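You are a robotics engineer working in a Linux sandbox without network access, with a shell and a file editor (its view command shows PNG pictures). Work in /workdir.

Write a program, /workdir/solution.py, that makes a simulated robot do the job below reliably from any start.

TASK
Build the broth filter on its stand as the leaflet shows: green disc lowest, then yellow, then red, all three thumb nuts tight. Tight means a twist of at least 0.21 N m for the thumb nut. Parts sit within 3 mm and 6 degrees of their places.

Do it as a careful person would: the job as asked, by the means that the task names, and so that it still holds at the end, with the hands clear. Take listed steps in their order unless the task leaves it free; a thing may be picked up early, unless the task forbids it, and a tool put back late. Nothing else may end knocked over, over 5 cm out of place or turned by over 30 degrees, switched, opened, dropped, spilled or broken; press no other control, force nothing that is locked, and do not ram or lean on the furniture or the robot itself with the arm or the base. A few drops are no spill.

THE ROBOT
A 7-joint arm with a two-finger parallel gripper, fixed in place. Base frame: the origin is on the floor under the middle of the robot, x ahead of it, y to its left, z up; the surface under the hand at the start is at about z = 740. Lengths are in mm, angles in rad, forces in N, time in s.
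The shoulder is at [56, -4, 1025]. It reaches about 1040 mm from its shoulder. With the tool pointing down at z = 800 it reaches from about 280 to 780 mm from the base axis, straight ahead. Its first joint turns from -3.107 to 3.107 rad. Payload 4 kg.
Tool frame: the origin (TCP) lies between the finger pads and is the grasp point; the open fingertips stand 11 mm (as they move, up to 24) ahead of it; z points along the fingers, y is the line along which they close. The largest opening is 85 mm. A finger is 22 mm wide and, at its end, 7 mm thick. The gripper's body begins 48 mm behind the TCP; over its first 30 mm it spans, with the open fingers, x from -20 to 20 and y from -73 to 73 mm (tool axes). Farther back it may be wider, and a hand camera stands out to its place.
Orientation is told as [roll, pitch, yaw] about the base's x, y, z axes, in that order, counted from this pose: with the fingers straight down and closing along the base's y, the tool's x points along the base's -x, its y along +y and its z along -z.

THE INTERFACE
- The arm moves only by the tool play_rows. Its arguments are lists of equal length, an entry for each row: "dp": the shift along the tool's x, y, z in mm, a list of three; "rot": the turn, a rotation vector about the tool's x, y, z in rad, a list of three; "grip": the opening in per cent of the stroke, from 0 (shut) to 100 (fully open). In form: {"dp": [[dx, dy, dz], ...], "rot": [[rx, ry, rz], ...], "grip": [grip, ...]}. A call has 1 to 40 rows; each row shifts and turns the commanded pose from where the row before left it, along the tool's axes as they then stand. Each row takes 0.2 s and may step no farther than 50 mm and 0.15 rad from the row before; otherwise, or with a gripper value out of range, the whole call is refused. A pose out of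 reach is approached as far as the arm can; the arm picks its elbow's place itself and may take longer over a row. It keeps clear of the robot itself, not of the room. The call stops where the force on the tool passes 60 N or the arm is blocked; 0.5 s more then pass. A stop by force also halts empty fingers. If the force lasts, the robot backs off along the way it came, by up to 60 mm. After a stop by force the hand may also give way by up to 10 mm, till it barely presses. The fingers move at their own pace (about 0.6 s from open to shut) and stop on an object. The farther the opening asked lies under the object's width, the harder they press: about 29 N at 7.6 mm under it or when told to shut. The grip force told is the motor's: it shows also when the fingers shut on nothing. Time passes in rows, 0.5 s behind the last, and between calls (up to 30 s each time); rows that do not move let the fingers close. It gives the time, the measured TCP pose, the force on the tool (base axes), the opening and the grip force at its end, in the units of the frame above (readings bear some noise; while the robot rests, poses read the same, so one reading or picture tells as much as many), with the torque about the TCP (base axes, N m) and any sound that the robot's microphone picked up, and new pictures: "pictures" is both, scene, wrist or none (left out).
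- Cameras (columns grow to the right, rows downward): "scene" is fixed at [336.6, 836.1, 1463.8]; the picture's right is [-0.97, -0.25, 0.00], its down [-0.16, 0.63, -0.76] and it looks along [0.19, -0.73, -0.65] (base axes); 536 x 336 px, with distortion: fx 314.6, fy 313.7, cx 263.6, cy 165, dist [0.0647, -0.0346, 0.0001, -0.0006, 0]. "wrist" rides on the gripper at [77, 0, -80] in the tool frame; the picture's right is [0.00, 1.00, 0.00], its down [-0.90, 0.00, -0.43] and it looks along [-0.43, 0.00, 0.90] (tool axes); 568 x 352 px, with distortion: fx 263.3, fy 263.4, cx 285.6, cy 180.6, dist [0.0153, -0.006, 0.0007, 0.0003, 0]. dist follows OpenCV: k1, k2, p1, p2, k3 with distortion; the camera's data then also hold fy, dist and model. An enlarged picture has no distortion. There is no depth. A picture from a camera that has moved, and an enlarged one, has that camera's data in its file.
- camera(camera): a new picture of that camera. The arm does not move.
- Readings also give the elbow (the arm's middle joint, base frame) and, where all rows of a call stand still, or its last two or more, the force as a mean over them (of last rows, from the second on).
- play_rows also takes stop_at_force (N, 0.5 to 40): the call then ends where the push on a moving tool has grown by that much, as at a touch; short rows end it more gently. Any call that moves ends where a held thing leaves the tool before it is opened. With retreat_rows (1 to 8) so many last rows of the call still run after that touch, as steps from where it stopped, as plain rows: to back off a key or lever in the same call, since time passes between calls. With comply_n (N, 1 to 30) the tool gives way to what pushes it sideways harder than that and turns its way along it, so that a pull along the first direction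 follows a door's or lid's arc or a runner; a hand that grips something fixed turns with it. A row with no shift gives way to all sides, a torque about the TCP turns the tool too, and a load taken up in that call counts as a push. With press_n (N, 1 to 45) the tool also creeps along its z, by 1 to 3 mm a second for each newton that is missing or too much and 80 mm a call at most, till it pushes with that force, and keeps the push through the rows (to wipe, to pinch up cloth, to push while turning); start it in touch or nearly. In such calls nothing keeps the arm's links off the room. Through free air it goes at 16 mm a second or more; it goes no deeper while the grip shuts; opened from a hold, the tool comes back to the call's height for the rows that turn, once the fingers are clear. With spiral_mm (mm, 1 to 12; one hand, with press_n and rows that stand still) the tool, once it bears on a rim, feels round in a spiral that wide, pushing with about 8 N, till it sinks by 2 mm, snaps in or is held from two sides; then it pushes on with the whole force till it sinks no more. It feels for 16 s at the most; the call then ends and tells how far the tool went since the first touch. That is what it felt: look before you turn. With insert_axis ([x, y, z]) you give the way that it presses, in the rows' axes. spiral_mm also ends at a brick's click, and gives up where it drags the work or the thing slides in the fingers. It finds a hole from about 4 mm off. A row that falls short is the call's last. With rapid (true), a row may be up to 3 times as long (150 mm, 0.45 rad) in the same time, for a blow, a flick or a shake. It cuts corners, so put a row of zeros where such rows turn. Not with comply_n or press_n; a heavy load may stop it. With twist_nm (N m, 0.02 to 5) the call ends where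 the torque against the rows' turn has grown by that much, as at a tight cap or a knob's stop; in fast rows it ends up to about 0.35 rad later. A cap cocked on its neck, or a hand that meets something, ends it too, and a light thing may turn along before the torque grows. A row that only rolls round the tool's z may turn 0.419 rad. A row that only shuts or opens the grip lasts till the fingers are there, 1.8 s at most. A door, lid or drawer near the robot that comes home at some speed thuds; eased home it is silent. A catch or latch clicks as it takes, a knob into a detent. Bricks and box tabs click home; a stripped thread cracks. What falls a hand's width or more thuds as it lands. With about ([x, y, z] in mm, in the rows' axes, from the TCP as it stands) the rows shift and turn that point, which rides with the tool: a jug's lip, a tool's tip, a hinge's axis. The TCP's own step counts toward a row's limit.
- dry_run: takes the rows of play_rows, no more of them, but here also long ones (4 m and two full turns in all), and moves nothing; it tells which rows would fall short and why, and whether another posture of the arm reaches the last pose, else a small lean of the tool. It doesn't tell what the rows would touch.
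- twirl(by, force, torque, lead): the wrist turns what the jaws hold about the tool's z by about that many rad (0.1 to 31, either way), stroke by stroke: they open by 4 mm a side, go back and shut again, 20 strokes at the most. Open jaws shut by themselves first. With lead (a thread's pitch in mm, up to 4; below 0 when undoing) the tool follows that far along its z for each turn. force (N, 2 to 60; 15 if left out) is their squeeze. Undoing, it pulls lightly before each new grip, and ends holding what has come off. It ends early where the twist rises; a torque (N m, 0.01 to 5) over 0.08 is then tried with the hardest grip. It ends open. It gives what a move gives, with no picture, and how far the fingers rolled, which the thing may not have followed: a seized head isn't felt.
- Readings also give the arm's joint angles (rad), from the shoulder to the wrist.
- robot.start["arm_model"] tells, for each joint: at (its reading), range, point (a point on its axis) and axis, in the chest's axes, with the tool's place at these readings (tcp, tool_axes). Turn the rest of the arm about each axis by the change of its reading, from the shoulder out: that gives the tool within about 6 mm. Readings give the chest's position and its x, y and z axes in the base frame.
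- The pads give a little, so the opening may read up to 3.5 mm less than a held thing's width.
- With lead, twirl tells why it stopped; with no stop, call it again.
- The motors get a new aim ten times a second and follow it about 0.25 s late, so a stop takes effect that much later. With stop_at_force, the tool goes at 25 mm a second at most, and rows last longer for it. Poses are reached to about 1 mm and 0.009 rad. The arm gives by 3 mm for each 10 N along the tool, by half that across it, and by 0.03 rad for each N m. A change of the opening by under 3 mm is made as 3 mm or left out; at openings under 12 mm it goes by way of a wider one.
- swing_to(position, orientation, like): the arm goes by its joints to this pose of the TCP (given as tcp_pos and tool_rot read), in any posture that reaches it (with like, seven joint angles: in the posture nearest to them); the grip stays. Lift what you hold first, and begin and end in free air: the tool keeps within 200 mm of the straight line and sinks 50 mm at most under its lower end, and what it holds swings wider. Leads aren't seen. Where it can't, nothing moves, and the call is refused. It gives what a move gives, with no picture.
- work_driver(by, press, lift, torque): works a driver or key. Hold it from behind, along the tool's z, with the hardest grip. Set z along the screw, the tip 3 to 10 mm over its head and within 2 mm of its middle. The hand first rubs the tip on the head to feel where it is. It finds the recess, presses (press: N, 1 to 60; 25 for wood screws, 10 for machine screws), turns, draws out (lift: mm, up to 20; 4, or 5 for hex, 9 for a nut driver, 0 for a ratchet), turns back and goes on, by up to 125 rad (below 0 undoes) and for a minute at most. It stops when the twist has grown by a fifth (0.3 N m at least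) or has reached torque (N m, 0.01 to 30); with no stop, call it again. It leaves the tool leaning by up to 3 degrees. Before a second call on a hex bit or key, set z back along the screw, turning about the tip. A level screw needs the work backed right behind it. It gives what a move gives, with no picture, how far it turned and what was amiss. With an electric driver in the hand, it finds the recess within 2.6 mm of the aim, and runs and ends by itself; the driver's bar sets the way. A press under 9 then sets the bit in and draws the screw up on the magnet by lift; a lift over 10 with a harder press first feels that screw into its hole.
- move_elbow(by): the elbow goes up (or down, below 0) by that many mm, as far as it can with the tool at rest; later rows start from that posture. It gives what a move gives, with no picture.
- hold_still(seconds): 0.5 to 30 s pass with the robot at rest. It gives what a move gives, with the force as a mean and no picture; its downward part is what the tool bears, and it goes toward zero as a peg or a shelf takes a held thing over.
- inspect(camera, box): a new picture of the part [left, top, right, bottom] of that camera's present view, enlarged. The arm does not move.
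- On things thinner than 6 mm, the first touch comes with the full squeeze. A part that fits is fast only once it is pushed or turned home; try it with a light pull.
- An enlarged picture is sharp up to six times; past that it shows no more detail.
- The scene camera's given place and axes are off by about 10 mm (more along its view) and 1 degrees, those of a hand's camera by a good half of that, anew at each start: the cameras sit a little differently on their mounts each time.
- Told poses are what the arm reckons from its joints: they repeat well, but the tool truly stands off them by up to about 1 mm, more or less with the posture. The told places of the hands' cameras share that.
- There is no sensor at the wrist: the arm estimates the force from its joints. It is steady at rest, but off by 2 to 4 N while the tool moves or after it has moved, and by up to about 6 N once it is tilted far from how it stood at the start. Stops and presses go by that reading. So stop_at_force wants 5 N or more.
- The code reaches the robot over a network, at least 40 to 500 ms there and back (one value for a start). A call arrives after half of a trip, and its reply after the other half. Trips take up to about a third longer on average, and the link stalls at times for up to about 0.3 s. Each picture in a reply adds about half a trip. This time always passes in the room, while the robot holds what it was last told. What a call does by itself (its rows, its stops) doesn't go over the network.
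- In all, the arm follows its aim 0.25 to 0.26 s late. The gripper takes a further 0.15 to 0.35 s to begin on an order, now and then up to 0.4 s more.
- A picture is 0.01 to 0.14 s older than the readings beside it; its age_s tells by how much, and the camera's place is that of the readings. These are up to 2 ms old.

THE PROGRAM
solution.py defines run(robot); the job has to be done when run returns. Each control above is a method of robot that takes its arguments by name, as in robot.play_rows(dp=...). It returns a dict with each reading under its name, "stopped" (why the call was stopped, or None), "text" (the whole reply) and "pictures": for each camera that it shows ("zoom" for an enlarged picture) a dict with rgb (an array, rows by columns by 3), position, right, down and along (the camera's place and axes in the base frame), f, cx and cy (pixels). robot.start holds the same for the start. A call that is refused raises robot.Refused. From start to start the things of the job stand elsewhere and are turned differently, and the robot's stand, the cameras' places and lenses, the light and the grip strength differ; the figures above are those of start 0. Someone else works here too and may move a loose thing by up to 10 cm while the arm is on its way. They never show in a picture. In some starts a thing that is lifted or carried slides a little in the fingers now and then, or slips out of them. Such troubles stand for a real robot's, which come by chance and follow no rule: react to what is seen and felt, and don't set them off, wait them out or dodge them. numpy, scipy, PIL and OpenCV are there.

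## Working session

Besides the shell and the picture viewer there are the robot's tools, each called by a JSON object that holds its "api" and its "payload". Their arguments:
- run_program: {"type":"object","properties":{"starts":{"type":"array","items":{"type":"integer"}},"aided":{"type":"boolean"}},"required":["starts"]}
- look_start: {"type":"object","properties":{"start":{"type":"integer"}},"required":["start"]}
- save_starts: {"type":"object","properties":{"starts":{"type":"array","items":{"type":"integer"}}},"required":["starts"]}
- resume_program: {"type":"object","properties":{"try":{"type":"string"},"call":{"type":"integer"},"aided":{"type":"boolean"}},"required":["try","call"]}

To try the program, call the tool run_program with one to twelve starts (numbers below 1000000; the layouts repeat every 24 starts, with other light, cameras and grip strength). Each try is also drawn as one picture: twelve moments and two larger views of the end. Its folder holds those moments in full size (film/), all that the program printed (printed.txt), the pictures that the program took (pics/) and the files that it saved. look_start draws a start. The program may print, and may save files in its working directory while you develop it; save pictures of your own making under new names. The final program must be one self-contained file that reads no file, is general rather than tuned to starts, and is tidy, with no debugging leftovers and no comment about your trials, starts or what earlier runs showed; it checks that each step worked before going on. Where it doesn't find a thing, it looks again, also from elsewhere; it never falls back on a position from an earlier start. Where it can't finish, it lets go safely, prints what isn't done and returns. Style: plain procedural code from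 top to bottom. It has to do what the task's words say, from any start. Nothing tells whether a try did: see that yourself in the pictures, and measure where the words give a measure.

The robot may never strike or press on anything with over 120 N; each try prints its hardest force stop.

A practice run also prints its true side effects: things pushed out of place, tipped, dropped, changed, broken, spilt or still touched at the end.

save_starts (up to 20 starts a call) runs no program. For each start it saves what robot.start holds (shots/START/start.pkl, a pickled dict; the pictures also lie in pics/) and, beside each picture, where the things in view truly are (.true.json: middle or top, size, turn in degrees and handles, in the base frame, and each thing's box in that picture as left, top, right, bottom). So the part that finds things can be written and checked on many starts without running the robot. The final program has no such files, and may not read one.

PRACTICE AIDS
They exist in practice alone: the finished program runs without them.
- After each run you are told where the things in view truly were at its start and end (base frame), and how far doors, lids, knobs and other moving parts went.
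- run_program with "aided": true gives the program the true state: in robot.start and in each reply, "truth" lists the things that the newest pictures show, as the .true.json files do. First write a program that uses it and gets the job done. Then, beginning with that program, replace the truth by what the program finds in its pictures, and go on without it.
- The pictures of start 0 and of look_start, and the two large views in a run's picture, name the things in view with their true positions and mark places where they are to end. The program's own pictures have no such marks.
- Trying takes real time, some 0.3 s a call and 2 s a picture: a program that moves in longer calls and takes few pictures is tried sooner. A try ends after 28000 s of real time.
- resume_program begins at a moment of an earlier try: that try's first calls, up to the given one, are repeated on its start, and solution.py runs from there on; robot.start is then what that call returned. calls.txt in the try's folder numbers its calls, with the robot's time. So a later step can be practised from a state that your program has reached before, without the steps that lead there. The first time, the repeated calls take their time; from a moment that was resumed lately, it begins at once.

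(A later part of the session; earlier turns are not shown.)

View /tmp/m.png

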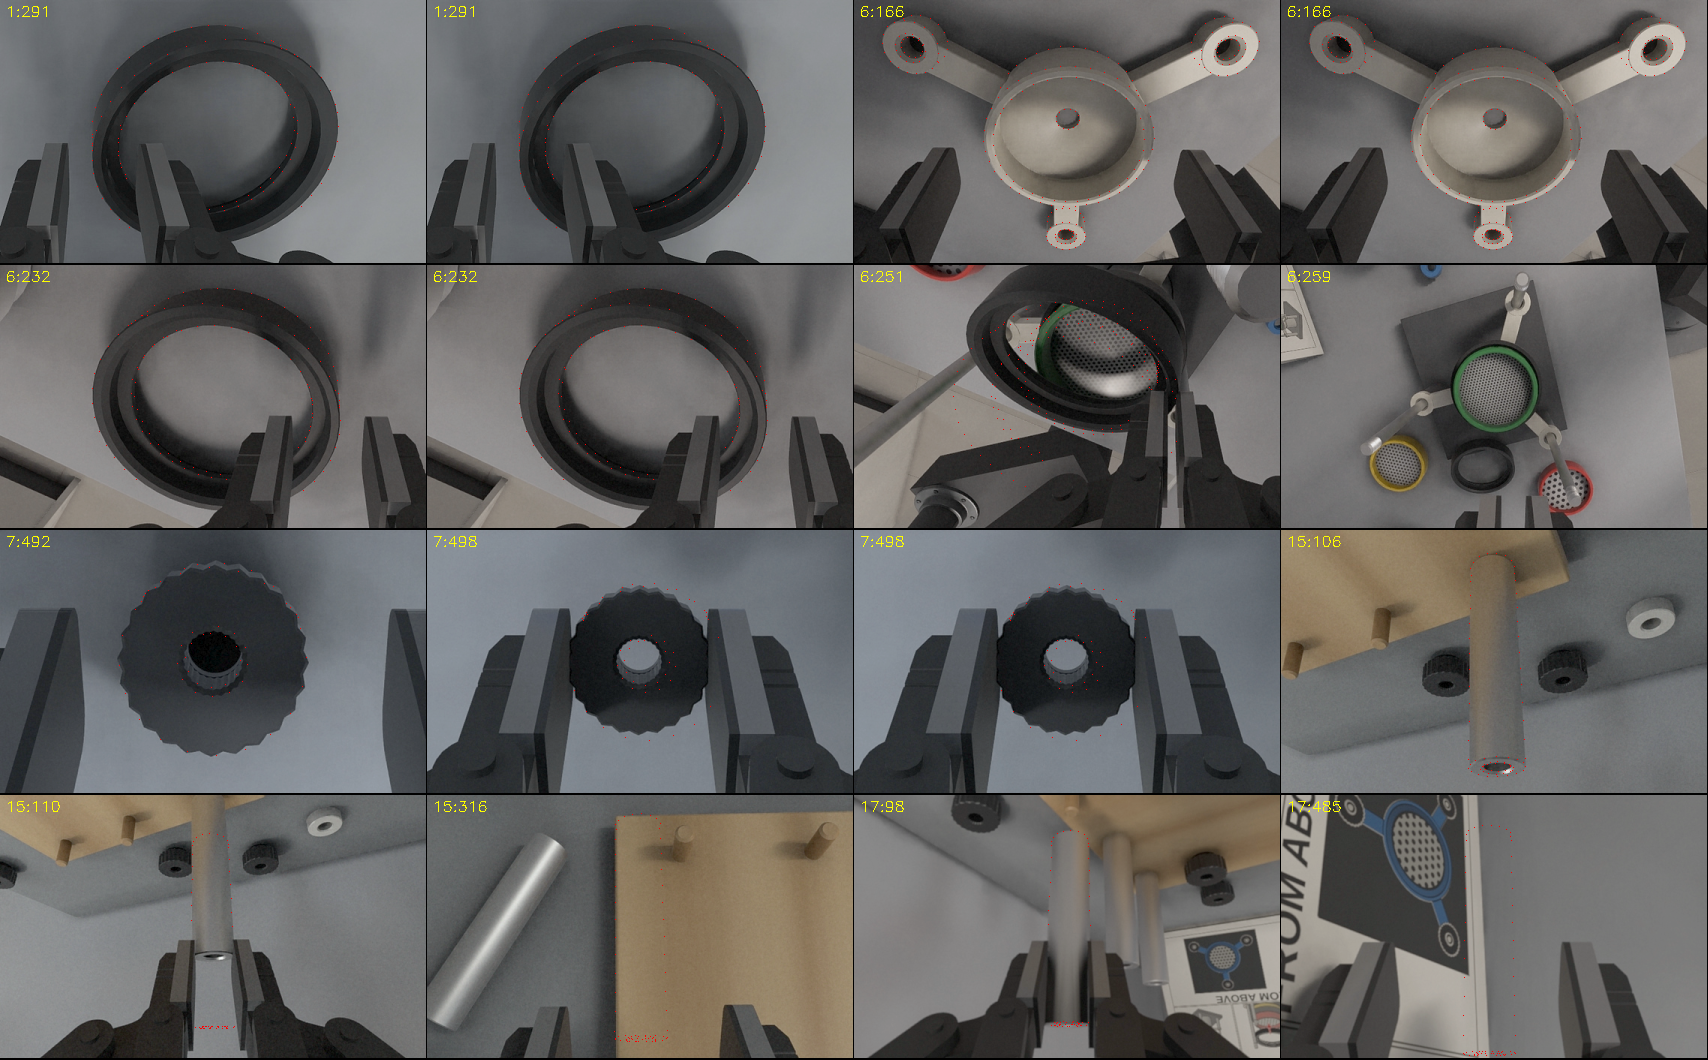

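```bash
cd /workdir && wc -l src/*.py && cat build.sh
```

```text
  101 src/a_head.py
   96 src/b_parts.py
  300 src/c_arm.py
  264 src/d_see.py
  318 src/e_find.py
  241 src/f_look.py
  152 src/g_grasp.py
  162 src/h_skills.py
  115 src/i_nuts.py
  167 src/z_run.py
 1916 total
#!/bin/bash
# build.sh            -> final solution.py ; build.sh dev [experiment files] -> with hooks
cd /workdir
if [ "$1" = dev ]; then shift; cat src/*.py dev/hook.py "$@" > solution.py; else cat src/*.py > solution.py; fi
python -c "import ast;ast.parse(open('solution.py').read())" && wc -l solution.py
```

```bash
cd /workdir && cat src/a_head.py src/b_parts.py src/c_arm.py
```

```text
"""Builds the broth filter on its stand, in the order of the leaflet.

Lengths are in mm, angles in rad, forces in N. A pose is a 4 x 4 matrix in the base frame.
A part's own frame lies in the middle of its underside, with z up along its axis.
"""
from itertools import product
from types import SimpleNamespace as Record

import cv2
import numpy as np
from scipy.optimize import least_squares
from scipy.spatial import ConvexHull, cKDTree
from scipy.spatial.transform import Rotation

X, Y, Z = np.eye(3)
TABLE = 740.0
ROD_CIRCLE, ROD_TOP, PLATE_TOP, RECESS_FLOOR = 76.0, 268.0, 24.0, 18.0
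BLOCK, BLOCK_TOP = (164.0, 124.0), 12.0
RODS = [ROD_CIRCLE * np.array([np.cos(a), np.sin(a), 0.0]) for a in np.radians([0, 120, 240])]
STROKE = 85.0

# All that the program knows at the moment: the arm's readings, the things, what is held.
now = Record()


class Trouble(Exception):
    """A step did not work out."""


class NoWay(Trouble):
    """The arm cannot get to a pose."""


# ---------------------------------------------------------------- poses

def unit(v):
    return v / np.maximum(np.linalg.norm(v, axis=-1, keepdims=True), 1e-9)


def wrap(angle):
    return (angle + np.pi) % (2 * np.pi) - np.pi


def shift(v):
    pose = np.eye(4)
    pose[:3, 3] = v
    return pose


def turn(rotvec):
    pose = np.eye(4)
    pose[:3, :3] = cv2.Rodrigues(np.asarray(rotvec, float))[0]
    return pose


def turn_between(a, b):
    """The rotation vector, in the axes of pose a, that turns it into pose b."""
    return Rotation.from_matrix(a[:3, :3].T @ b[:3, :3]).as_rotvec()


def apply(pose, points):
    return np.asarray(points, float) @ pose[:3, :3].T + pose[:3, 3]


def inverse(pose):
    return np.linalg.inv(pose)


def heading_of(pose):
    return np.arctan2(pose[1, 0], pose[0, 0])


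def tilt_of(pose):
    return np.arccos(np.clip(pose[2, 2], -1, 1))


def apart(a, b):
    """The level distance between two poses."""
    return np.linalg.norm(a[:2, 3] - b[:2, 3])


def is_near(a, b, within):
    """Whether two poses agree within so many mm, and in their turn within as many hundredths of a rad."""
    return max(np.linalg.norm(a[:3, 3] - b[:3, 3]), 100 * np.linalg.norm(turn_between(a, b))) < within


def hand_axes(heading, pitch=0.0):
    """Fingers down and the camera's side toward heading; a pitch over 0 raises that side."""
    return turn(Z * heading) @ turn(X * np.pi) @ turn(Y * pitch)


def between(a, b, shares):
    """Poses on the straight way from a to b."""
    move, rotvec = b[:3, 3] - a[:3, 3], turn_between(a, b)
    return [shift(move * s) @ a @ turn(rotvec * s) for s in shares]


def circle(radius, height, count):
    a = np.arange(count) * 2 * np.pi / count
    return np.stack([radius * np.cos(a), radius * np.sin(a), np.full(count, float(height))], 1)


# ---------------------------------------------------------------- the parts' shapes

def turned(outline, rims, flanks=(), at=(0, 0, 0)):
    """A turned body: its (radius, height) outline, the rims and the flanks that show as edges."""
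    section = np.zeros((1200, 240), np.uint8)
    cv2.fillPoly(section, [np.round(4 * np.array(outline) + [0, 8]).astype(np.int32)], 1)
    section = cv2.erode(section, np.ones((5, 5), np.uint8))
    return Record(outline=np.array(outline, float), rims=rims, flanks=flanks, section=section,
                  at=np.array(at, float))


def tube(inner, outer, low, high):
    return [(inner, low), (outer, low), (outer, high), (inner, high)]


def ears(low, high):
    rims = [(11.5, high - 0.3), (11.5, low + 0.3), (6.2, high), (4.4, high - 1.6)]
    return [turned(tube(4.6, 11.5, low, high - 0.4), rims, at=rod) for rod in RODS]


def shape(bodies, lines=(), filling=()):
    """A part made of turned bodies, with its straight edges and a cloud of surface points."""
    cloud = [np.reshape(filling, (-1, 3))]
    for body in bodies:
        for a, b in zip(body.outline, np.roll(body.outline, -1, 0)):
            for radius, height in np.linspace(a, b, int(np.linalg.norm(b - a) / 9) + 1, endpoint=False):
                if radius > 0.8 * body.outline[:, 0].max():
                    cloud.append(body.at + circle(radius, height, max(6, int(radius * 0.8))))
    cloud = np.vstack(cloud)
    return Record(bodies=bodies, lines=lines, cloud=cloud, height=cloud[:, 2].max(),
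                  radius=np.linalg.norm(cloud[:, :2], axis=1).max())


def sides(corners, height):
    return list(zip(corners + Z * height, np.roll(corners, -1, 0) + Z * height))


def arms(height):
    return [rod * share + Z * height for rod in RODS for share in (0.55, 0.65, 0.75)]


PLATE_CORNERS = np.array([[-65.0, -90, 0], [95, -90, 0], [95, 90, 0], [-65, 90, 0]])
BLOCK_CORNERS = np.array([[-1, -1, 0], [1, -1, 0], [1, 1, 0], [-1, 1, 0]]) * [*BLOCK, 0] / 2
DISC = shape([turned([(0, 12), (32, 12), (32, 0), (35, 0), (36, 1.3), (36, 24.7), (35, 26), (32, 26),
                      (32, 13), (0, 13)], [(36, 24.7), (32, 26), (36, 1.3)], [(36, 3, 23)])])
SHAPES = {
    "green": DISC, "yellow": DISC, "red": DISC,
    "sleeve": shape([turned(tube(4.8, 9, 0.4, 84.6), [(9, 84.5), (5.2, 85), (4.4, 84.2), (9, 0.5)],
                            [(9, 3, 82)])]),
    "beaker": shape([turned([(0, 0), (32, 0), (32, 82), (30, 82), (30, 2), (0, 2)],
                            [(32, 81.7), (30.8, 81.7), (32, 0.7)], [(32, 5, 78)])]),
    "ring": shape([turned([(38.5, 0), (41.5, 0), (41.5, 18), (38.5, 18), (36.6, 16), (36.6, 10.5),
                           (32, 10.5), (32, 7.5), (36.6, 7.5), (36.6, 2)],
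                          [(41.5, 17.8), (41.5, 0.2), (32, 10.3), (32, 7.7)], [(41.5, 2, 16)])]),
    "washer": shape([turned(tube(4.8, 11, 0.4, 7.6), [(11, 7.5), (11, 0.5), (5.3, 8), (4.45, 7.2)],
                            [(11, 2, 6)])]),
    "nut": shape([turned([(4.5, 0), (8, 0), (8, 5), (13.7, 5), (13.7, 16), (4.5, 16)],
                         [(13.6, 15.7), (13.6, 5.2), (5.1, 16), (4, 15), (8, 0.3)], [(13.9, 6, 15)])]),
    "funnel": shape([turned([(5.8, 0), (36, 0), (36, 25), (35, 26), (32, 26), (32, 11), (5.8, 4)],
                            [(36, 25), (31.8, 25.8), (5.8, 4), (36, 0.5)])] + ears(0, 11),
                    filling=arms(10)),
    "hopper": shape([turned([(32, 0), (36, 0), (36, 30), (43, 58), (40, 58), (32, 30)],
                            [(43, 57.8), (40, 58), (36, 0.7)])] + ears(11, 22), filling=arms(21)),
    "stand": shape([turned(tube(0, 4, PLATE_TOP, ROD_TOP), [(3, ROD_TOP), (4, ROD_TOP - 1.6)],
                           [(4, 60, ROD_TOP - 3)], at=rod) for rod in RODS]
                   + [turned(tube(33.5, 36, RECESS_FLOOR, PLATE_TOP - 2), [(33.5, PLATE_TOP - 2)])],
                   lines=sides(PLATE_CORNERS, 0) + sides(PLATE_CORNERS, PLATE_TOP),
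                   filling=[(x, y, PLATE_TOP) for x in np.linspace(-65, 95, 15) for y in np.linspace(-90, 90, 17)]),
    "block": shape([], lines=sides(BLOCK_CORNERS, BLOCK_TOP),
                   filling=[(x, y, BLOCK_TOP) for x in np.linspace(-0.5, 0.5, 24) * BLOCK[0]
                            for y in np.linspace(-0.5, 0.5, 18) * BLOCK[1]]),
    "peg": shape([turned(tube(0, 4, 0, 24), [])]),
    "rods": shape([turned(tube(0, 4, ROD_TOP - 90, ROD_TOP), [(3, ROD_TOP), (4, ROD_TOP - 19)],
                          [(4, ROD_TOP - 18, ROD_TOP - 2), (4, ROD_TOP - 80, ROD_TOP - 20)], at=rod) for rod in RODS]),
}
SYMMETRIC = ("green", "yellow", "red", "ring", "washer", "sleeve")
EARED = ("funnel", "hopper")
NEEDED = {"stand": 1, "sleeve": 3, "beaker": 1, "funnel": 1, "ring": 4, "green": 1, "yellow": 1, "red": 1,
          "hopper": 1, "washer": 3, "nut": 3}



def loose(kind, pose, **more):
    """A thing that lies about. One that is built in also has a seat, which is its pose in the stand's frame."""
    return Record(kind=kind, pose=pose, seat=None, tried=[], **more)


def things_of(kind):
    return [thing for thing in now.things if thing.kind == kind]


def forget(thing):
    """Drops a thing from the known ones and notes where to look for it."""
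    now.things = [other for other in now.things if other is not thing]
    now.last_seen[thing.kind] = thing.pose[:3, 3] * [1, 1, 0] + Z * TABLE

# ---------------------------------------------------------------- the arm

def note(reply):
    """Keeps the readings of a reply. The aim is the pose that the motors were last told."""
    now.pose = shift(reply["tcp_pos"])
    now.pose[:3, :3] = Rotation.from_euler("xyz", reply["tool_rot"]).as_matrix() @ np.diag([-1.0, 1, -1])
    now.aim = now.pose
    now.force = np.array(reply["contact_force"])
    now.twist = float(np.array(reply["wrist_torque"]) @ now.pose[:3, 2])
    now.gap = reply["finger_gap"]
    now.joints = np.array(reply["joint angles"])
    return reply


def learn_arm(start):
    """Takes the lengths of the arm's links from its model."""
    model = start["arm_model"]
    point = np.array(model["point"]) + start["chest position"]
    now.shoulder = np.array([point[0, 0], point[0, 1], point[1, 2]])
    now.upper, now.fore = np.linalg.norm(point[3] - point[1]), np.linalg.norm(point[5] - point[3])
    now.wrist = np.linalg.norm(np.array(model["tcp"]) + start["chest position"] - point[5])


def posture(pose):
    """The joint angles for a tool pose with the elbow up, or None where it is too near a limit."""
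    wrist = pose[:3, 3] - now.wrist * pose[:3, 2] - now.shoulder
    span = np.linalg.norm(wrist)
    cosine = (span ** 2 - now.upper ** 2 - now.fore ** 2) / (2 * now.upper * now.fore)
    if not np.cos(2.42) < cosine < np.cos(0.3) or np.hypot(pose[0, 3], pose[1, 3]) < 315:
        return None
    q1, q4 = np.arctan2(wrist[1], wrist[0]), np.arccos(cosine)
    q2 = np.arccos(wrist[2] / span) - np.arctan2(now.fore * np.sin(q4), now.upper + now.fore * cosine)
    m = (turn(Z * q1) @ turn(Y * (q2 + q4))).T @ pose @ turn(Z * np.pi)
    q5, q6, q7 = -np.arctan2(m[1, 2], m[0, 2]), np.arccos(m[2, 2]), -np.arctan2(m[2, 1], -m[2, 0])
    if q2 < -0.3 or abs(q1) > 2.2 or abs(q5) > 1.7 or not 0.35 < q6 < 1.98 or abs(q7) > 2.8:
        return None
    return np.array([q1, q2, 0, q4, q5, q6, q7])


def arm_at(q):
    """The elbow's place and the tool's pose for joint angles."""
    elbow = (shift(now.shoulder) @ turn(Z * q[0]) @ turn(Y * q[1]) @ shift(Z * now.upper) @ turn(-Z * q[2]))
    tool = (elbow @ turn(Y * q[3]) @ shift(Z * now.fore) @ turn(-Z * q[4]) @ turn(Y * q[5])
            @ turn(-Z * (q[6] + np.pi)) @ shift(Z * now.wrist))
    return elbow[:3, 3], tool


def tip_reach(gap):
    """How far the fingertips stand ahead of the TCP at an opening."""
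    return np.sqrt(57.2 ** 2 - (gap / 2 - 5.2) ** 2) - 32.9


def mirrored(boxes):
    return np.array(boxes + [((a[0], -b[1], a[2]), (b[0], -a[1], b[2])) for a, b in boxes], float)


def finger_outline(gap):
    """What the camera sees of the fingers, as boxes in the tool frame: (low corner, high corner)."""
    tip, half = tip_reach(gap), gap / 2
    return mirrored([((-11, half, tip - 40), (11, half + 7, tip)), ((-9, half, tip - 40), (9, half + 12.5, tip - 6)),
                     ((-18, half, tip - 60), (18, half + 30, tip - 40))])


def finger_boxes(gap):
    """The room that the fingers take, whose backs widen like wedges."""
    tip, half = tip_reach(gap), gap / 2
    return mirrored([((-11, half, tip - 40), (11, half + 7, tip))]
                    + [((-9, half, tip - 40), (9, half + back, tip - up)) for up, back in ((6, 15), (15, 20), (27, 26))]
                    + [((-18, max(half - 12, 0), tip - 60), (18, half + 30, tip - 40)),
                       ((-18, 0, -105), (18, 60 + 13 * gap / STROKE, tip - 60))])


# The palm, the camera on its bracket, the housing behind it and the plug box on the far side.
HAND_BOXES = np.array([((-22, -40, -100), (22, 40, -48)), ((37, -14, -130), (98, 14, -81)),
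                       ((35, -47, -168), (82, 47, -135)), ((-54, -19, -125), (-30, 19, -84))], float)


def hand_corners(gap):
    boxes = np.vstack([finger_boxes(gap), HAND_BOXES])
    corners = [np.stack([boxes[:, i, 0], boxes[:, j, 1], boxes[:, k, 2]], 1)
               for i in (0, 1) for j in (0, 1) for k in (0, 1)]
    return np.vstack(corners + [circle(46, -now.wrist, 8)])


def obstacles(leaving_out=()):
    """Surface points of all known things that stand still."""
    clouds = [apply(t.pose, SHAPES[t.kind].cloud) for t in now.things
              if t is not now.held and not any(t is other for other in leaving_out)]
    return np.vstack(clouds + [np.zeros(3)])


def segment_distance(points, a, b):
    share = np.clip((points - a) @ (b - a) / ((b - a) @ (b - a)), 0, 1)
    return np.linalg.norm(points - a - share[:, None] * (b - a), axis=1).min()


def clearance(pose, gap, points, q=None, load=None):
    """How near the hand, its load (points in the tool frame) and the arm come to points."""
    local = apply(inverse(pose), points)
    room = min(60, segment_distance(local, -Z * 110, -Z * 250) - 39,
               segment_distance(local, -Z * 260, -Z * now.wrist) - 48)
    near = local[np.linalg.norm(local + Z * 40, axis=1) < 220]
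    boxes = np.vstack([finger_boxes(gap), HAND_BOXES])
    if load is not None:
        boxes = np.vstack([boxes, [(load.min(0), load.max(0))]])
    if len(near):
        outside = np.maximum(boxes[:, 0] - near[:, None], near[:, None] - boxes[:, 1])
        room = min(room, np.sqrt((np.maximum(outside, 0) ** 2).sum(2).min()))
    if q is not None:
        elbow = arm_at(q)[0]
        room = min(room, segment_distance(points, elbow, apply(pose, -Z * now.wrist)) - 65,
                   segment_distance(points, now.shoulder, elbow) - 70)
    return room


def overhang(pose, gap):
    """How far the hand stands out over the area that the things span, toward walls and leaflet."""
    corners = apply(pose, hand_corners(gap))[:, :2]
    return max(0.0, (corners @ now.area[:, :2].T + now.area[:, 2]).max())


def play(poses, gaps=None, **options):
    """Runs the tool through poses, with an opening for each. Returns why it was stopped, or None."""
    gaps = [now.opening] * len(poses) if gaps is None else gaps
    for first in range(0, len(poses), 40):
        path, now.opening = [now.aim] + poses[first:first + 40], gaps[first:first + 40][-1]
        steps = list(zip(path, path[1:]))
        reply = note(now.robot.play_rows(
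            dp=[(a[:3, :3].T @ (b[:3, 3] - a[:3, 3])).round(4).tolist() for a, b in steps],
            rot=[turn_between(a, b).round(6).tolist() for a, b in steps],
            grip=[100 * gap / STROKE for gap in gaps[first:first + 40]], **options))
        if now.held is not None:
            check_hold()
        if reply["stopped"]:
            return reply["stopped"]
        if "out of reach" not in reply["text"]:
            lag = np.linalg.norm(now.pose[:3, 3] - path[-1][:3, 3])
            now.aim = between(path[-1], now.pose, [0.3 / max(1.2, lag)])[0] if lag < 12 else now.pose
    return None


def paced(way, step):
    """Rows along a list of poses, at most step apart and eased in and out."""
    lengths = [max(np.linalg.norm(b[:3, 3] - a[:3, 3]) / step, np.linalg.norm(turn_between(a, b)) / 0.13, 1e-6)
               for a, b in zip(way, way[1:])]
    marks = np.r_[0, np.cumsum(lengths)]
    count = int(np.ceil(marks[-1])) + (1 if marks[-1] > 1 else 0)
    speeds = np.ones(count)
    speeds[[0, -1]] = 0.5
    rows = []
    for mark in np.cumsum(speeds) / speeds.sum() * marks[-1]:
        i = min(np.searchsorted(marks, mark), len(lengths)) - 1
        rows += between(way[i], way[i + 1], [(mark - marks[i]) / lengths[i]])
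    return rows


def move(pose, step=30.0, **options):
    """Goes straight to a pose. Returns why it was stopped, or None."""
    return play(paced([now.aim, pose], step), **options)


def feel_to(pose, force, step=5.0):
    """Goes gently to a pose. Tells whether it met something: the force reading is rough, so a touch has to repeat."""
    touch = None
    for _ in range(5):
        stopped = move(pose, step, stop_at_force=force)
        if not stopped:
            return False
        if "force" not in stopped or (touch is not None and is_near(now.pose, touch, 1.3)):
            break
        touch = now.pose
    return True


def set_gap(gap):
    play([now.aim], [float(np.clip(gap, 0, STROKE))])


def raised(pose, height):
    """The pose lifted to a height, and drawn toward the robot as far as its reach asks."""
    inward = unit((now.shoulder - pose[:3, 3]) * [1, 1, 0])
    for pull in (0, 20, -20, 40, -40, 70, -70, 100, 140, 180, 230):
        lifted = shift(Z * max(0, height - pose[2, 3]) + inward * pull) @ pose
        if posture(lifted) is not None:
            return lifted
    return None


def rise(by, step=30.0):
    """Goes up by so much, or by as much of it as the arm can."""
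    for share in (1, 0.8, 0.6, 0.4):
        pose = raised(now.aim, now.aim[2, 3] + by * share)
        if pose is not None:
            return move(pose, step)
    return move(shift(Z * by / 2) @ now.aim, step)


def straight_way(a, b):
    return between(a, b, np.linspace(0, 1, int(np.linalg.norm(b[:3, 3] - a[:3, 3]) / 9) + 2))


def joint_way(a, b):
    """Poses between two reachable ones, as the joints turn evenly."""
    qa, qb = posture(a), posture(b)
    count = int(np.abs(qb - qa).max() / 0.05 + np.linalg.norm(b[:3, 3] - a[:3, 3]) / 9) + 2
    return [arm_at(q)[1] for q in np.linspace(qa, qb, count)]


def load_points():
    return None if now.held is None else apply(now.in_hand, SHAPES[now.held.kind].cloud)


def spare_room(legs, gap, points, load, least):
    """By how much a way of three legs (up, across, down) stays farther from the things than it has to."""
    start, goal = legs[0][0], legs[2][-1]
    near = [min(28.0, clearance(pose, gap, points, posture(pose), load)) - 3 for pose in (start, goal)]
    allowed = max(overhang(start, gap), overhang(goal, gap), 60) + 10
    spare = np.inf
    for number, leg in enumerate(legs):
        i = 0
        while i < len(leg) and spare > least:
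            pose = leg[i]
            room = clearance(pose, gap, points, posture(pose), load)
            if room < min(near + [9]):
                return -np.inf
            wanted = (near[0], min(28, near[0] + apart(pose, start) / 5, near[1] + apart(pose, goal) / 5), near[1])[number]
            spare = min(spare, room - wanted, (allowed - overhang(pose, gap)) / 4,
                        pose[2, 3] - min(start[2, 3], goal[2, 3], TABLE + 170) + 12)
            i += max(1, int(room / 14))
    return spare


def way_to(goal):
    """The lowest way to a pose that keeps clear of the things."""
    start, points, load = now.aim, obstacles(), load_points()
    gap = max(now.gap, now.opening)
    best = (-25, None)
    lowest = max(min(start[2, 3], goal[2, 3]), TABLE + 190 if apart(start, goal) > 70 else 0)
    for height in np.arange(lowest, max(start[2, 3], goal[2, 3], 1170) + 40, 40):
        for pulls in ((0, 0), (0, 90), (90, 0), (90, 90)):
            a, b = (raised(shift(unit((now.shoulder - p[:3, 3]) * [1, 1, 0]) * pull) @ p, height)
                    for p, pull in zip((start, goal), pulls))
            if a is None or b is None:
                continue
            legs = [straight_way(start, a), joint_way(a, b), straight_way(b, goal)]
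            spare = spare_room(legs, gap, points, load, best[0])
            if spare > best[0]:
                best = (spare, legs[0] + legs[1] + legs[2])
            if spare >= 0:
                return best[1]
    if best[1] is None:
        raise NoWay("there is no clear way for the arm")
    return best[1]


def travel(goal):
    """Goes to a pose round or over the things. Where there is most room, a strayed elbow is put back up."""
    way, stopped = way_to(goal), None
    if abs(now.joints[2]) > 0.4:
        points, load = obstacles(), load_points()
        room = [clearance(pose, now.gap, points, None, load) for pose in way[::4]]
        if max(room) > 45:
            i = 4 * int(np.argmax(room))
            stopped = (i and play(paced(way[:i + 1], 42.0))) or swing(way[i])
            way = [now.aim] + way[min(i + 1, len(way) - 1):]
    stopped = stopped or play(paced(way, 42.0))
    if not stopped and not is_near(now.pose, goal, 8):
        stopped = swing(goal)
    if stopped:
        raise Trouble(f"the arm was stopped on its way ({stopped})")
    if not is_near(now.pose, goal, 15):
        raise NoWay("the arm fell short")


def visits(poses):
    """Goes to one pose after the other, and passes over those that the arm cannot get to."""
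    for pose in poses:
        try:
            travel(pose)
        except NoWay:
            continue
        yield pose


def swing(pose):
    """Goes to a pose by the joints, with the elbow up, if that way is clear. Returns why it was stopped, or None."""
    goal, points, load = posture(pose), obstacles(), load_points()
    if goal is None or any(clearance(arm_at(q)[1], now.gap, points, q, load) < 20 for q in np.linspace(now.joints, goal, 30)):
        return None
    angles = Rotation.from_matrix(pose[:3, :3] @ np.diag([-1.0, 1, -1])).as_euler("xyz")
    try:
        reply = note(now.robot.swing_to(position=pose[:3, 3].tolist(), orientation=angles.tolist(),
                                        like=posture(pose).tolist()))
    except now.robot.Refused:
        return None
    if is_near(now.pose, pose, 2.5):
        now.aim = pose
    return reply["stopped"]
```

```bash
cd /workdir && cat src/d_see.py
```

```text
# ---------------------------------------------------------------- pictures and edge fitting

CAMERA = shift([77, 0, -80]) @ turn(-Y * 0.4423) @ turn(Z * np.pi / 2)


def view_of(picture):
    """An undistorted picture with its camera's data."""
    focal = np.array([picture["f"], picture.get("fy", picture["f"])])
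    centre = np.array([picture["cx"], picture["cy"]]) - 0.5
    rgb = np.asarray(picture["rgb"])
    if picture.get("dist") is not None:
        lens = np.array([[focal[0], 0, centre[0]], [0, focal[1], centre[1]], [0, 0, 1]])
        maps = cv2.initUndistortRectifyMap(lens, np.array(picture["dist"], float), None, lens,
                                           rgb.shape[1::-1], cv2.CV_32FC1)
        rgb = cv2.remap(rgb, *maps, cv2.INTER_LINEAR, borderMode=cv2.BORDER_REPLICATE)
    told = shift(picture["position"])
    told[:3, :3] = Rotation.from_matrix(np.array([picture[k] for k in ("right", "down", "along")]).T).as_matrix()
    covers = [(t.kind, now.pose @ now.in_hand if t is now.held else t.pose) for t in now.things
              if t is now.held or t.seat is not None]
    return Record(rgb=rgb, tone=np.log(rgb.astype(np.float32) + 20), focal=focal, centre=centre, told=told,
                  tool=now.pose, gap=now.gap, covers=covers)


def eye_of(view):
    """The true pose of a view's camera."""
    return view.told @ now.mount


def project(view, points):
    local = apply(inverse(eye_of(view)), points)
    return local[..., :2] / np.maximum(local[..., 2:], 1) * view.focal + view.centre


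def sample(image, pixels):
    flat = pixels.reshape(len(pixels), -1, 2).astype(np.float32)
    values = cv2.remap(image, flat, None, cv2.INTER_LINEAR, borderMode=cv2.BORDER_REPLICATE)
    return values.reshape(pixels.shape[:-1] + image.shape[2:])


def photo():
    return view_of(now.robot.camera(camera="wrist")["pictures"]["wrist"])


def close_up(points, margin):
    """An enlarged picture of the points, with a margin in mm around them."""
    rows, columns = now.lens.rgb.shape[:2]
    local = apply(inverse(now.pose @ CAMERA @ now.mount), points)
    local = local[local[:, 2] > 30]
    if len(local) == 0:
        return photo()
    pixels = local[:, :2] / local[:, 2:] * now.lens.focal + now.lens.centre
    low, high = pixels.min(0), pixels.max(0)
    half = np.maximum((high - low) / 2 + margin * now.lens.focal / local[:, 2].min(), [45, 28])
    box = np.r_[np.maximum((low + high) / 2 - half, 0), np.minimum((low + high) / 2 + half, [columns, rows])]
    if min(box[2:] - box[:2]) < 20:
        return photo()
    return view_of(now.robot.inspect(camera="wrist", box=[int(b) for b in box])["pictures"]["zoom"])


def in_sight(view, points):
    """Which points lie within the picture and are not behind a finger."""
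    pixels = project(view, points)
    seen = np.all((pixels > 3) & (pixels < np.array(view.rgb.shape[1::-1]) - 4), axis=-1)
    to_tool = inverse(view.tool)
    eye = apply(to_tool, eye_of(view)[:3, 3])
    rays = apply(to_tool, points) - eye + 1e-9
    for low, high in finger_outline(view.gap):
        a, b = (low - now.doubt - eye) / rays, (high + now.doubt - eye) / rays
        seen &= np.minimum(a, b).max(-1) > np.minimum(np.maximum(a, b).min(-1), 1)
    return seen


def is_hidden(points, eye, part):
    """Which points lie behind a part as seen from eye, all in the part's frame."""
    hidden = np.zeros(len(points), bool)
    rays = unit(eye - points)
    for body in part.bodies:
        (_, low), (radius, high) = body.outline.min(0), body.outline.max(0)
        middle, reach = body.at + Z * (low + high) / 2, np.hypot(radius, (high - low) / 2)
        nearest = ((middle - points) * rays).sum(1)
        close = (np.linalg.norm(points + nearest[:, None] * rays - middle, axis=1) < reach) & (nearest > -reach)
        depths = np.maximum(nearest[close, None] - reach, 0.6) + np.arange(0, 2 * reach, 1.2)
        way = points[close, None] + rays[close, None] * depths[..., None] - body.at
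        column = np.minimum(4 * np.linalg.norm(way[..., :2], axis=-1), 239)
        row = np.clip(4 * way[..., 2] + 8, 0, 1199)
        hidden[close] |= body.section[np.round(row).astype(int), np.round(column).astype(int)].any(1)
    return hidden


def edges_of(kind, pose, view):
    """Points on the edges of a part that a view shows, and the edges' directions, in the part's frame."""
    part = SHAPES[kind]
    eye = apply(inverse(pose), eye_of(view)[:3, 3])
    points, tangents = [], []
    for body in part.bodies:
        for radius, height in body.rims:
            rim = circle(radius, height, int(16 + 1.8 * radius))
            points.append(body.at + rim)
            tangents.append(unit(np.cross(Z, rim)))
        toward = (eye - body.at) * [1, 1, 0]
        for radius, low, high in body.flanks:
            cosine = radius / max(np.linalg.norm(toward), 1e-9)
            for side in (-1, 1) if cosine < 0.8 else ():
                out = radius * apply(turn(Z * side * np.arccos(cosine)), unit(toward))
                heights = np.linspace(low, high, int(2 + min(22, (high - low) / 2.5)))
                points.append(body.at + out + heights[:, None] * Z)
                tangents.append(np.tile(Z, (len(heights), 1)))
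    for a, b in part.lines:
        if a[2] > 0 or np.cross(b - a, Z) @ (eye - a) > 0:
            points.append(np.linspace(a, b, 32)[1:-1])
            tangents.append(np.tile(unit(b - a), (30, 1)))
    points, tangents = np.vstack(points), np.vstack(tangents)
    seen = in_sight(view, apply(pose, points))
    points, tangents = points[seen], tangents[seen]
    others = [(k, p) for k, p in view.covers if k != kind or np.linalg.norm(p[:3, 3] - pose[:3, 3]) > 16]
    for other, other_pose in [(kind, pose)] + others:
        into = inverse(other_pose) @ pose
        seen = ~is_hidden(apply(into, points), apply(into, eye), SHAPES[other])
        points, tangents = points[seen], tangents[seen]
    return points, tangents


def across_edges(view, points, tangents):
    """Directions across edges as a view sees them, and the size of a pixel there."""
    rays = points - eye_of(view)[:3, 3]
    return unit(np.cross(tangents, rays)), np.median(rays @ eye_of(view)[:3, 2]) / view.focal[0]


def slopes_of(view, sigma):
    """How a picture's tone changes to the right and downward, when it is blurred by about sigma pixels."""
    sigma = 1.25 ** round(np.log(max(1.0, sigma)) / np.log(1.25))
    for other, other_sigma, slopes in now.slopes:
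        if other is view and other_sigma == sigma:
            return slopes
    tone = cv2.GaussianBlur(view.tone, (0, 0), sigma)
    slopes = [cv2.Sobel(tone, cv2.CV_32F, dx, 1 - dx, ksize=1) * sigma for dx in (1, 0)]
    now.slopes = now.slopes[-4:] + [(view, sigma, slopes)]
    return slopes


def edge_matches(view, kind, pose, trials, blur):
    """For trial poses near a pose: how well each point of a part's edges lies on the picture's, and how they run."""
    points, tangents = edges_of(kind, pose, view)
    if len(points) < 12:
        return np.zeros((len(trials), 1)), np.ones((len(trials), 1, 2))
    keep = slice(None, None, len(points) // 220 + 1)
    points, tangents = points[keep], tangents[keep]
    pixel = across_edges(view, apply(pose, points), tangents @ pose[:3, :3].T)[1]
    slopes = slopes_of(view, blur / pixel)
    world = points @ trials[:, :3, :3].transpose(0, 2, 1) + trials[:, None, :3, 3]
    pixels = project(view, world)
    along = unit(project(view, world + 0.1 * tangents @ trials[:, :3, :3].transpose(0, 2, 1)) - pixels)
    du, dv = (sample(slope, pixels) for slope in slopes)
    crossing = np.sqrt(((du * along[..., 1:] - dv * along[..., :1]) ** 2).mean(-1))
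    lengthwise = np.sqrt(((du * along[..., :1] + dv * along[..., 1:]) ** 2).mean(-1))
    return np.maximum(crossing - lengthwise, 0) / (crossing + 0.05), along


def edge_scores(view, kind, pose, trials, blur):
    return edge_matches(view, kind, pose, trials, blur)[0].mean(1)


def certainty(view, kind, pose):
    """How well those edges of a part fit that run the way in which they fit worst: a mere line scores nothing."""
    (matches,), (along,) = edge_matches(view, kind, pose, pose[None], 0.4)
    weights = (along @ circle(1, 0, 12)[:6, :2].T) ** 8 + 1e-9
    return (matches @ weights / weights.sum(0)).min()


def best_shift(view, kind, pose, reach, axes=(X, Y)):
    """The pose, shifted along two axes by up to reach, at which a part's edges fit best; the nearer the likelier."""
    step = max(0.5, reach / 14)
    while True:
        grid = np.arange(-np.ceil(reach / step), np.ceil(reach / step) + 1) * step
        shifts = np.array([a * axes[0] + b * axes[1] for a in grid for b in grid])
        trials = np.array([shift(s) @ pose for s in shifts])
        scores = edge_scores(view, kind, pose, trials, 0.55 * step)
        pose = trials[(scores * (1 - 0.06 * np.linalg.norm(shifts, axis=1) / reach)).argmax()]
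        if step <= 0.5:
            return pose
        reach, step = 1.5 * step, max(0.5, step / 2.5)


def middle_of(kind, pose):
    return apply(pose, Z * SHAPES[kind].height / 2)


def rested(kind, poses, floor):
    """Poses raised or lowered till the part just touches a level floor."""
    poses, up = np.array(poses), np.array(poses)[..., 2, :3]
    slant = np.hypot(up[..., :1], up[..., 1:2])
    lows = [up @ body.at + (up[..., 2:] * body.outline[:, 1] - slant * body.outline[:, 0]).min(-1)
            for body in SHAPES[kind].bodies]
    poses[..., 2, 3] = floor - np.min(lows, axis=0)
    return poses


def home_in(view, kind, pose, frame, spreads, floor=None):
    """Tries poses scattered ever more closely round the best so far, along and about the axes of frame."""
    scatter = np.random.default_rng(0).normal(size=(240, 6)) * spreads
    scatter[0], half, axes = 0, Z * SHAPES[kind].height / 2, frame[:3, :3]
    while True:
        trials = np.tile(np.eye(4), (len(scatter), 1, 1))
        trials[:, :3, :3] = Rotation.from_rotvec(scatter[:, 3:] @ axes.T).as_matrix() @ pose[:3, :3]
        trials[:, :3, 3] = middle_of(kind, pose) + scatter[:, :3] @ axes.T - trials[:, :3, :3] @ half
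        trials = trials if floor is None else rested(kind, trials, floor)
        spread = scatter[:, :3].std(0).max()
        scores = edge_scores(view, kind, pose, trials, 0.2 + 0.5 * spread)
        pose, scatter = trials[scores.argmax()], -0.68 * scatter
        if spread < 0.35:
            return pose, scores.max()


def edge_offsets(view, kind, pose, window):
    """For points on a part's edges: the way across, how far off the picture's edge is, and a weight."""
    points, tangents = edges_of(kind, pose, view)
    if len(points) < 12:
        return np.zeros((0, 3)), np.zeros((0, 3)), np.zeros(0), np.zeros(0)
    points, tangents = apply(pose, points), tangents @ pose[:3, :3].T
    across, pixel = across_edges(view, points, tangents)
    window = max(window, 1.5 * pixel)
    steps = np.arange(-np.ceil(4 * window / pixel) - 2, np.ceil(4 * window / pixel) + 3) * pixel / 2
    grid = (points[:, None, None] + across[:, None, None] * steps[:, None, None]
            + tangents[:, None, None] * (np.arange(-2, 3) * 1.2 * pixel)[:, None])
    profile = sample(cv2.GaussianBlur(view.tone, (0, 0), 0.9), project(view, grid)).mean(2)
    slope = np.sqrt(((profile[:, 2:] - profile[:, :-2]) ** 2).mean(-1))
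    left, middle, right = slope[:, :-2], slope[:, 1:-1], slope[:, 2:]
    peaks = np.where((middle >= left) & (middle > right), middle, 0)
    pick = (np.sqrt(peaks) * np.exp(-0.5 * (steps[2:-2] / window) ** 2)).argmax(1)
    left, middle, right, peak = (a[np.arange(len(pick)), pick] for a in (left, middle, right, peaks))
    offsets = steps[2:-2][pick] + pixel / 4 * np.clip((left - right) / np.minimum(left - 2 * middle + right, -1e-9), -1, 1)
    weights = peak ** 2 / (peak ** 2 + 0.015 ** 2) / (1 + (offsets / (0.6 * window)) ** 2) ** 2
    return points, across, offsets, weights


def fit(views, kind, pose, freedom, frame=None, mount_freedom=None):
    """Draws a part's pose onto the edges in views. Returns it and the share of its edges that fit.

    freedom tells how far it may plausibly shift along and turn about the axes of frame.
    With mount_freedom, the camera's place on the hand is corrected as well.
    """
    frame = shift(pose[:3, 3]) if frame is None else frame
    scale = np.r_[freedom, np.zeros(6) if mount_freedom is None else mount_freedom]
    total = np.zeros(12)
    for window in (1.2, 0.9, 0.6, 0.45, 0.35, 0.35):
        normal, target, shares = np.eye(12), -total, []
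        for view in views:
            points, across, offsets, weights = edge_offsets(view, kind, pose, window)
            rows = []
            for sign, axes in ((1, frame), (-1, eye_of(view))):
                way = across @ axes[:3, :3]
                rows += [sign * way, sign * np.cross(apply(inverse(axes), points), way)]
            rows = np.hstack(rows) * scale / 0.6
            normal += rows.T @ (rows * weights[:, None])
            target = target + rows.T @ (offsets / 0.6 * weights)
            shares.append(weights.mean() if len(weights) else 0.0)
        step = np.linalg.solve(normal, target)
        total += step
        step = step * scale
        pose = frame @ shift(step[:3]) @ turn(step[3:6]) @ inverse(frame) @ pose
        now.mount = now.mount @ shift(step[6:9]) @ turn(step[9:])
    return pose, float(np.mean(shares))
```

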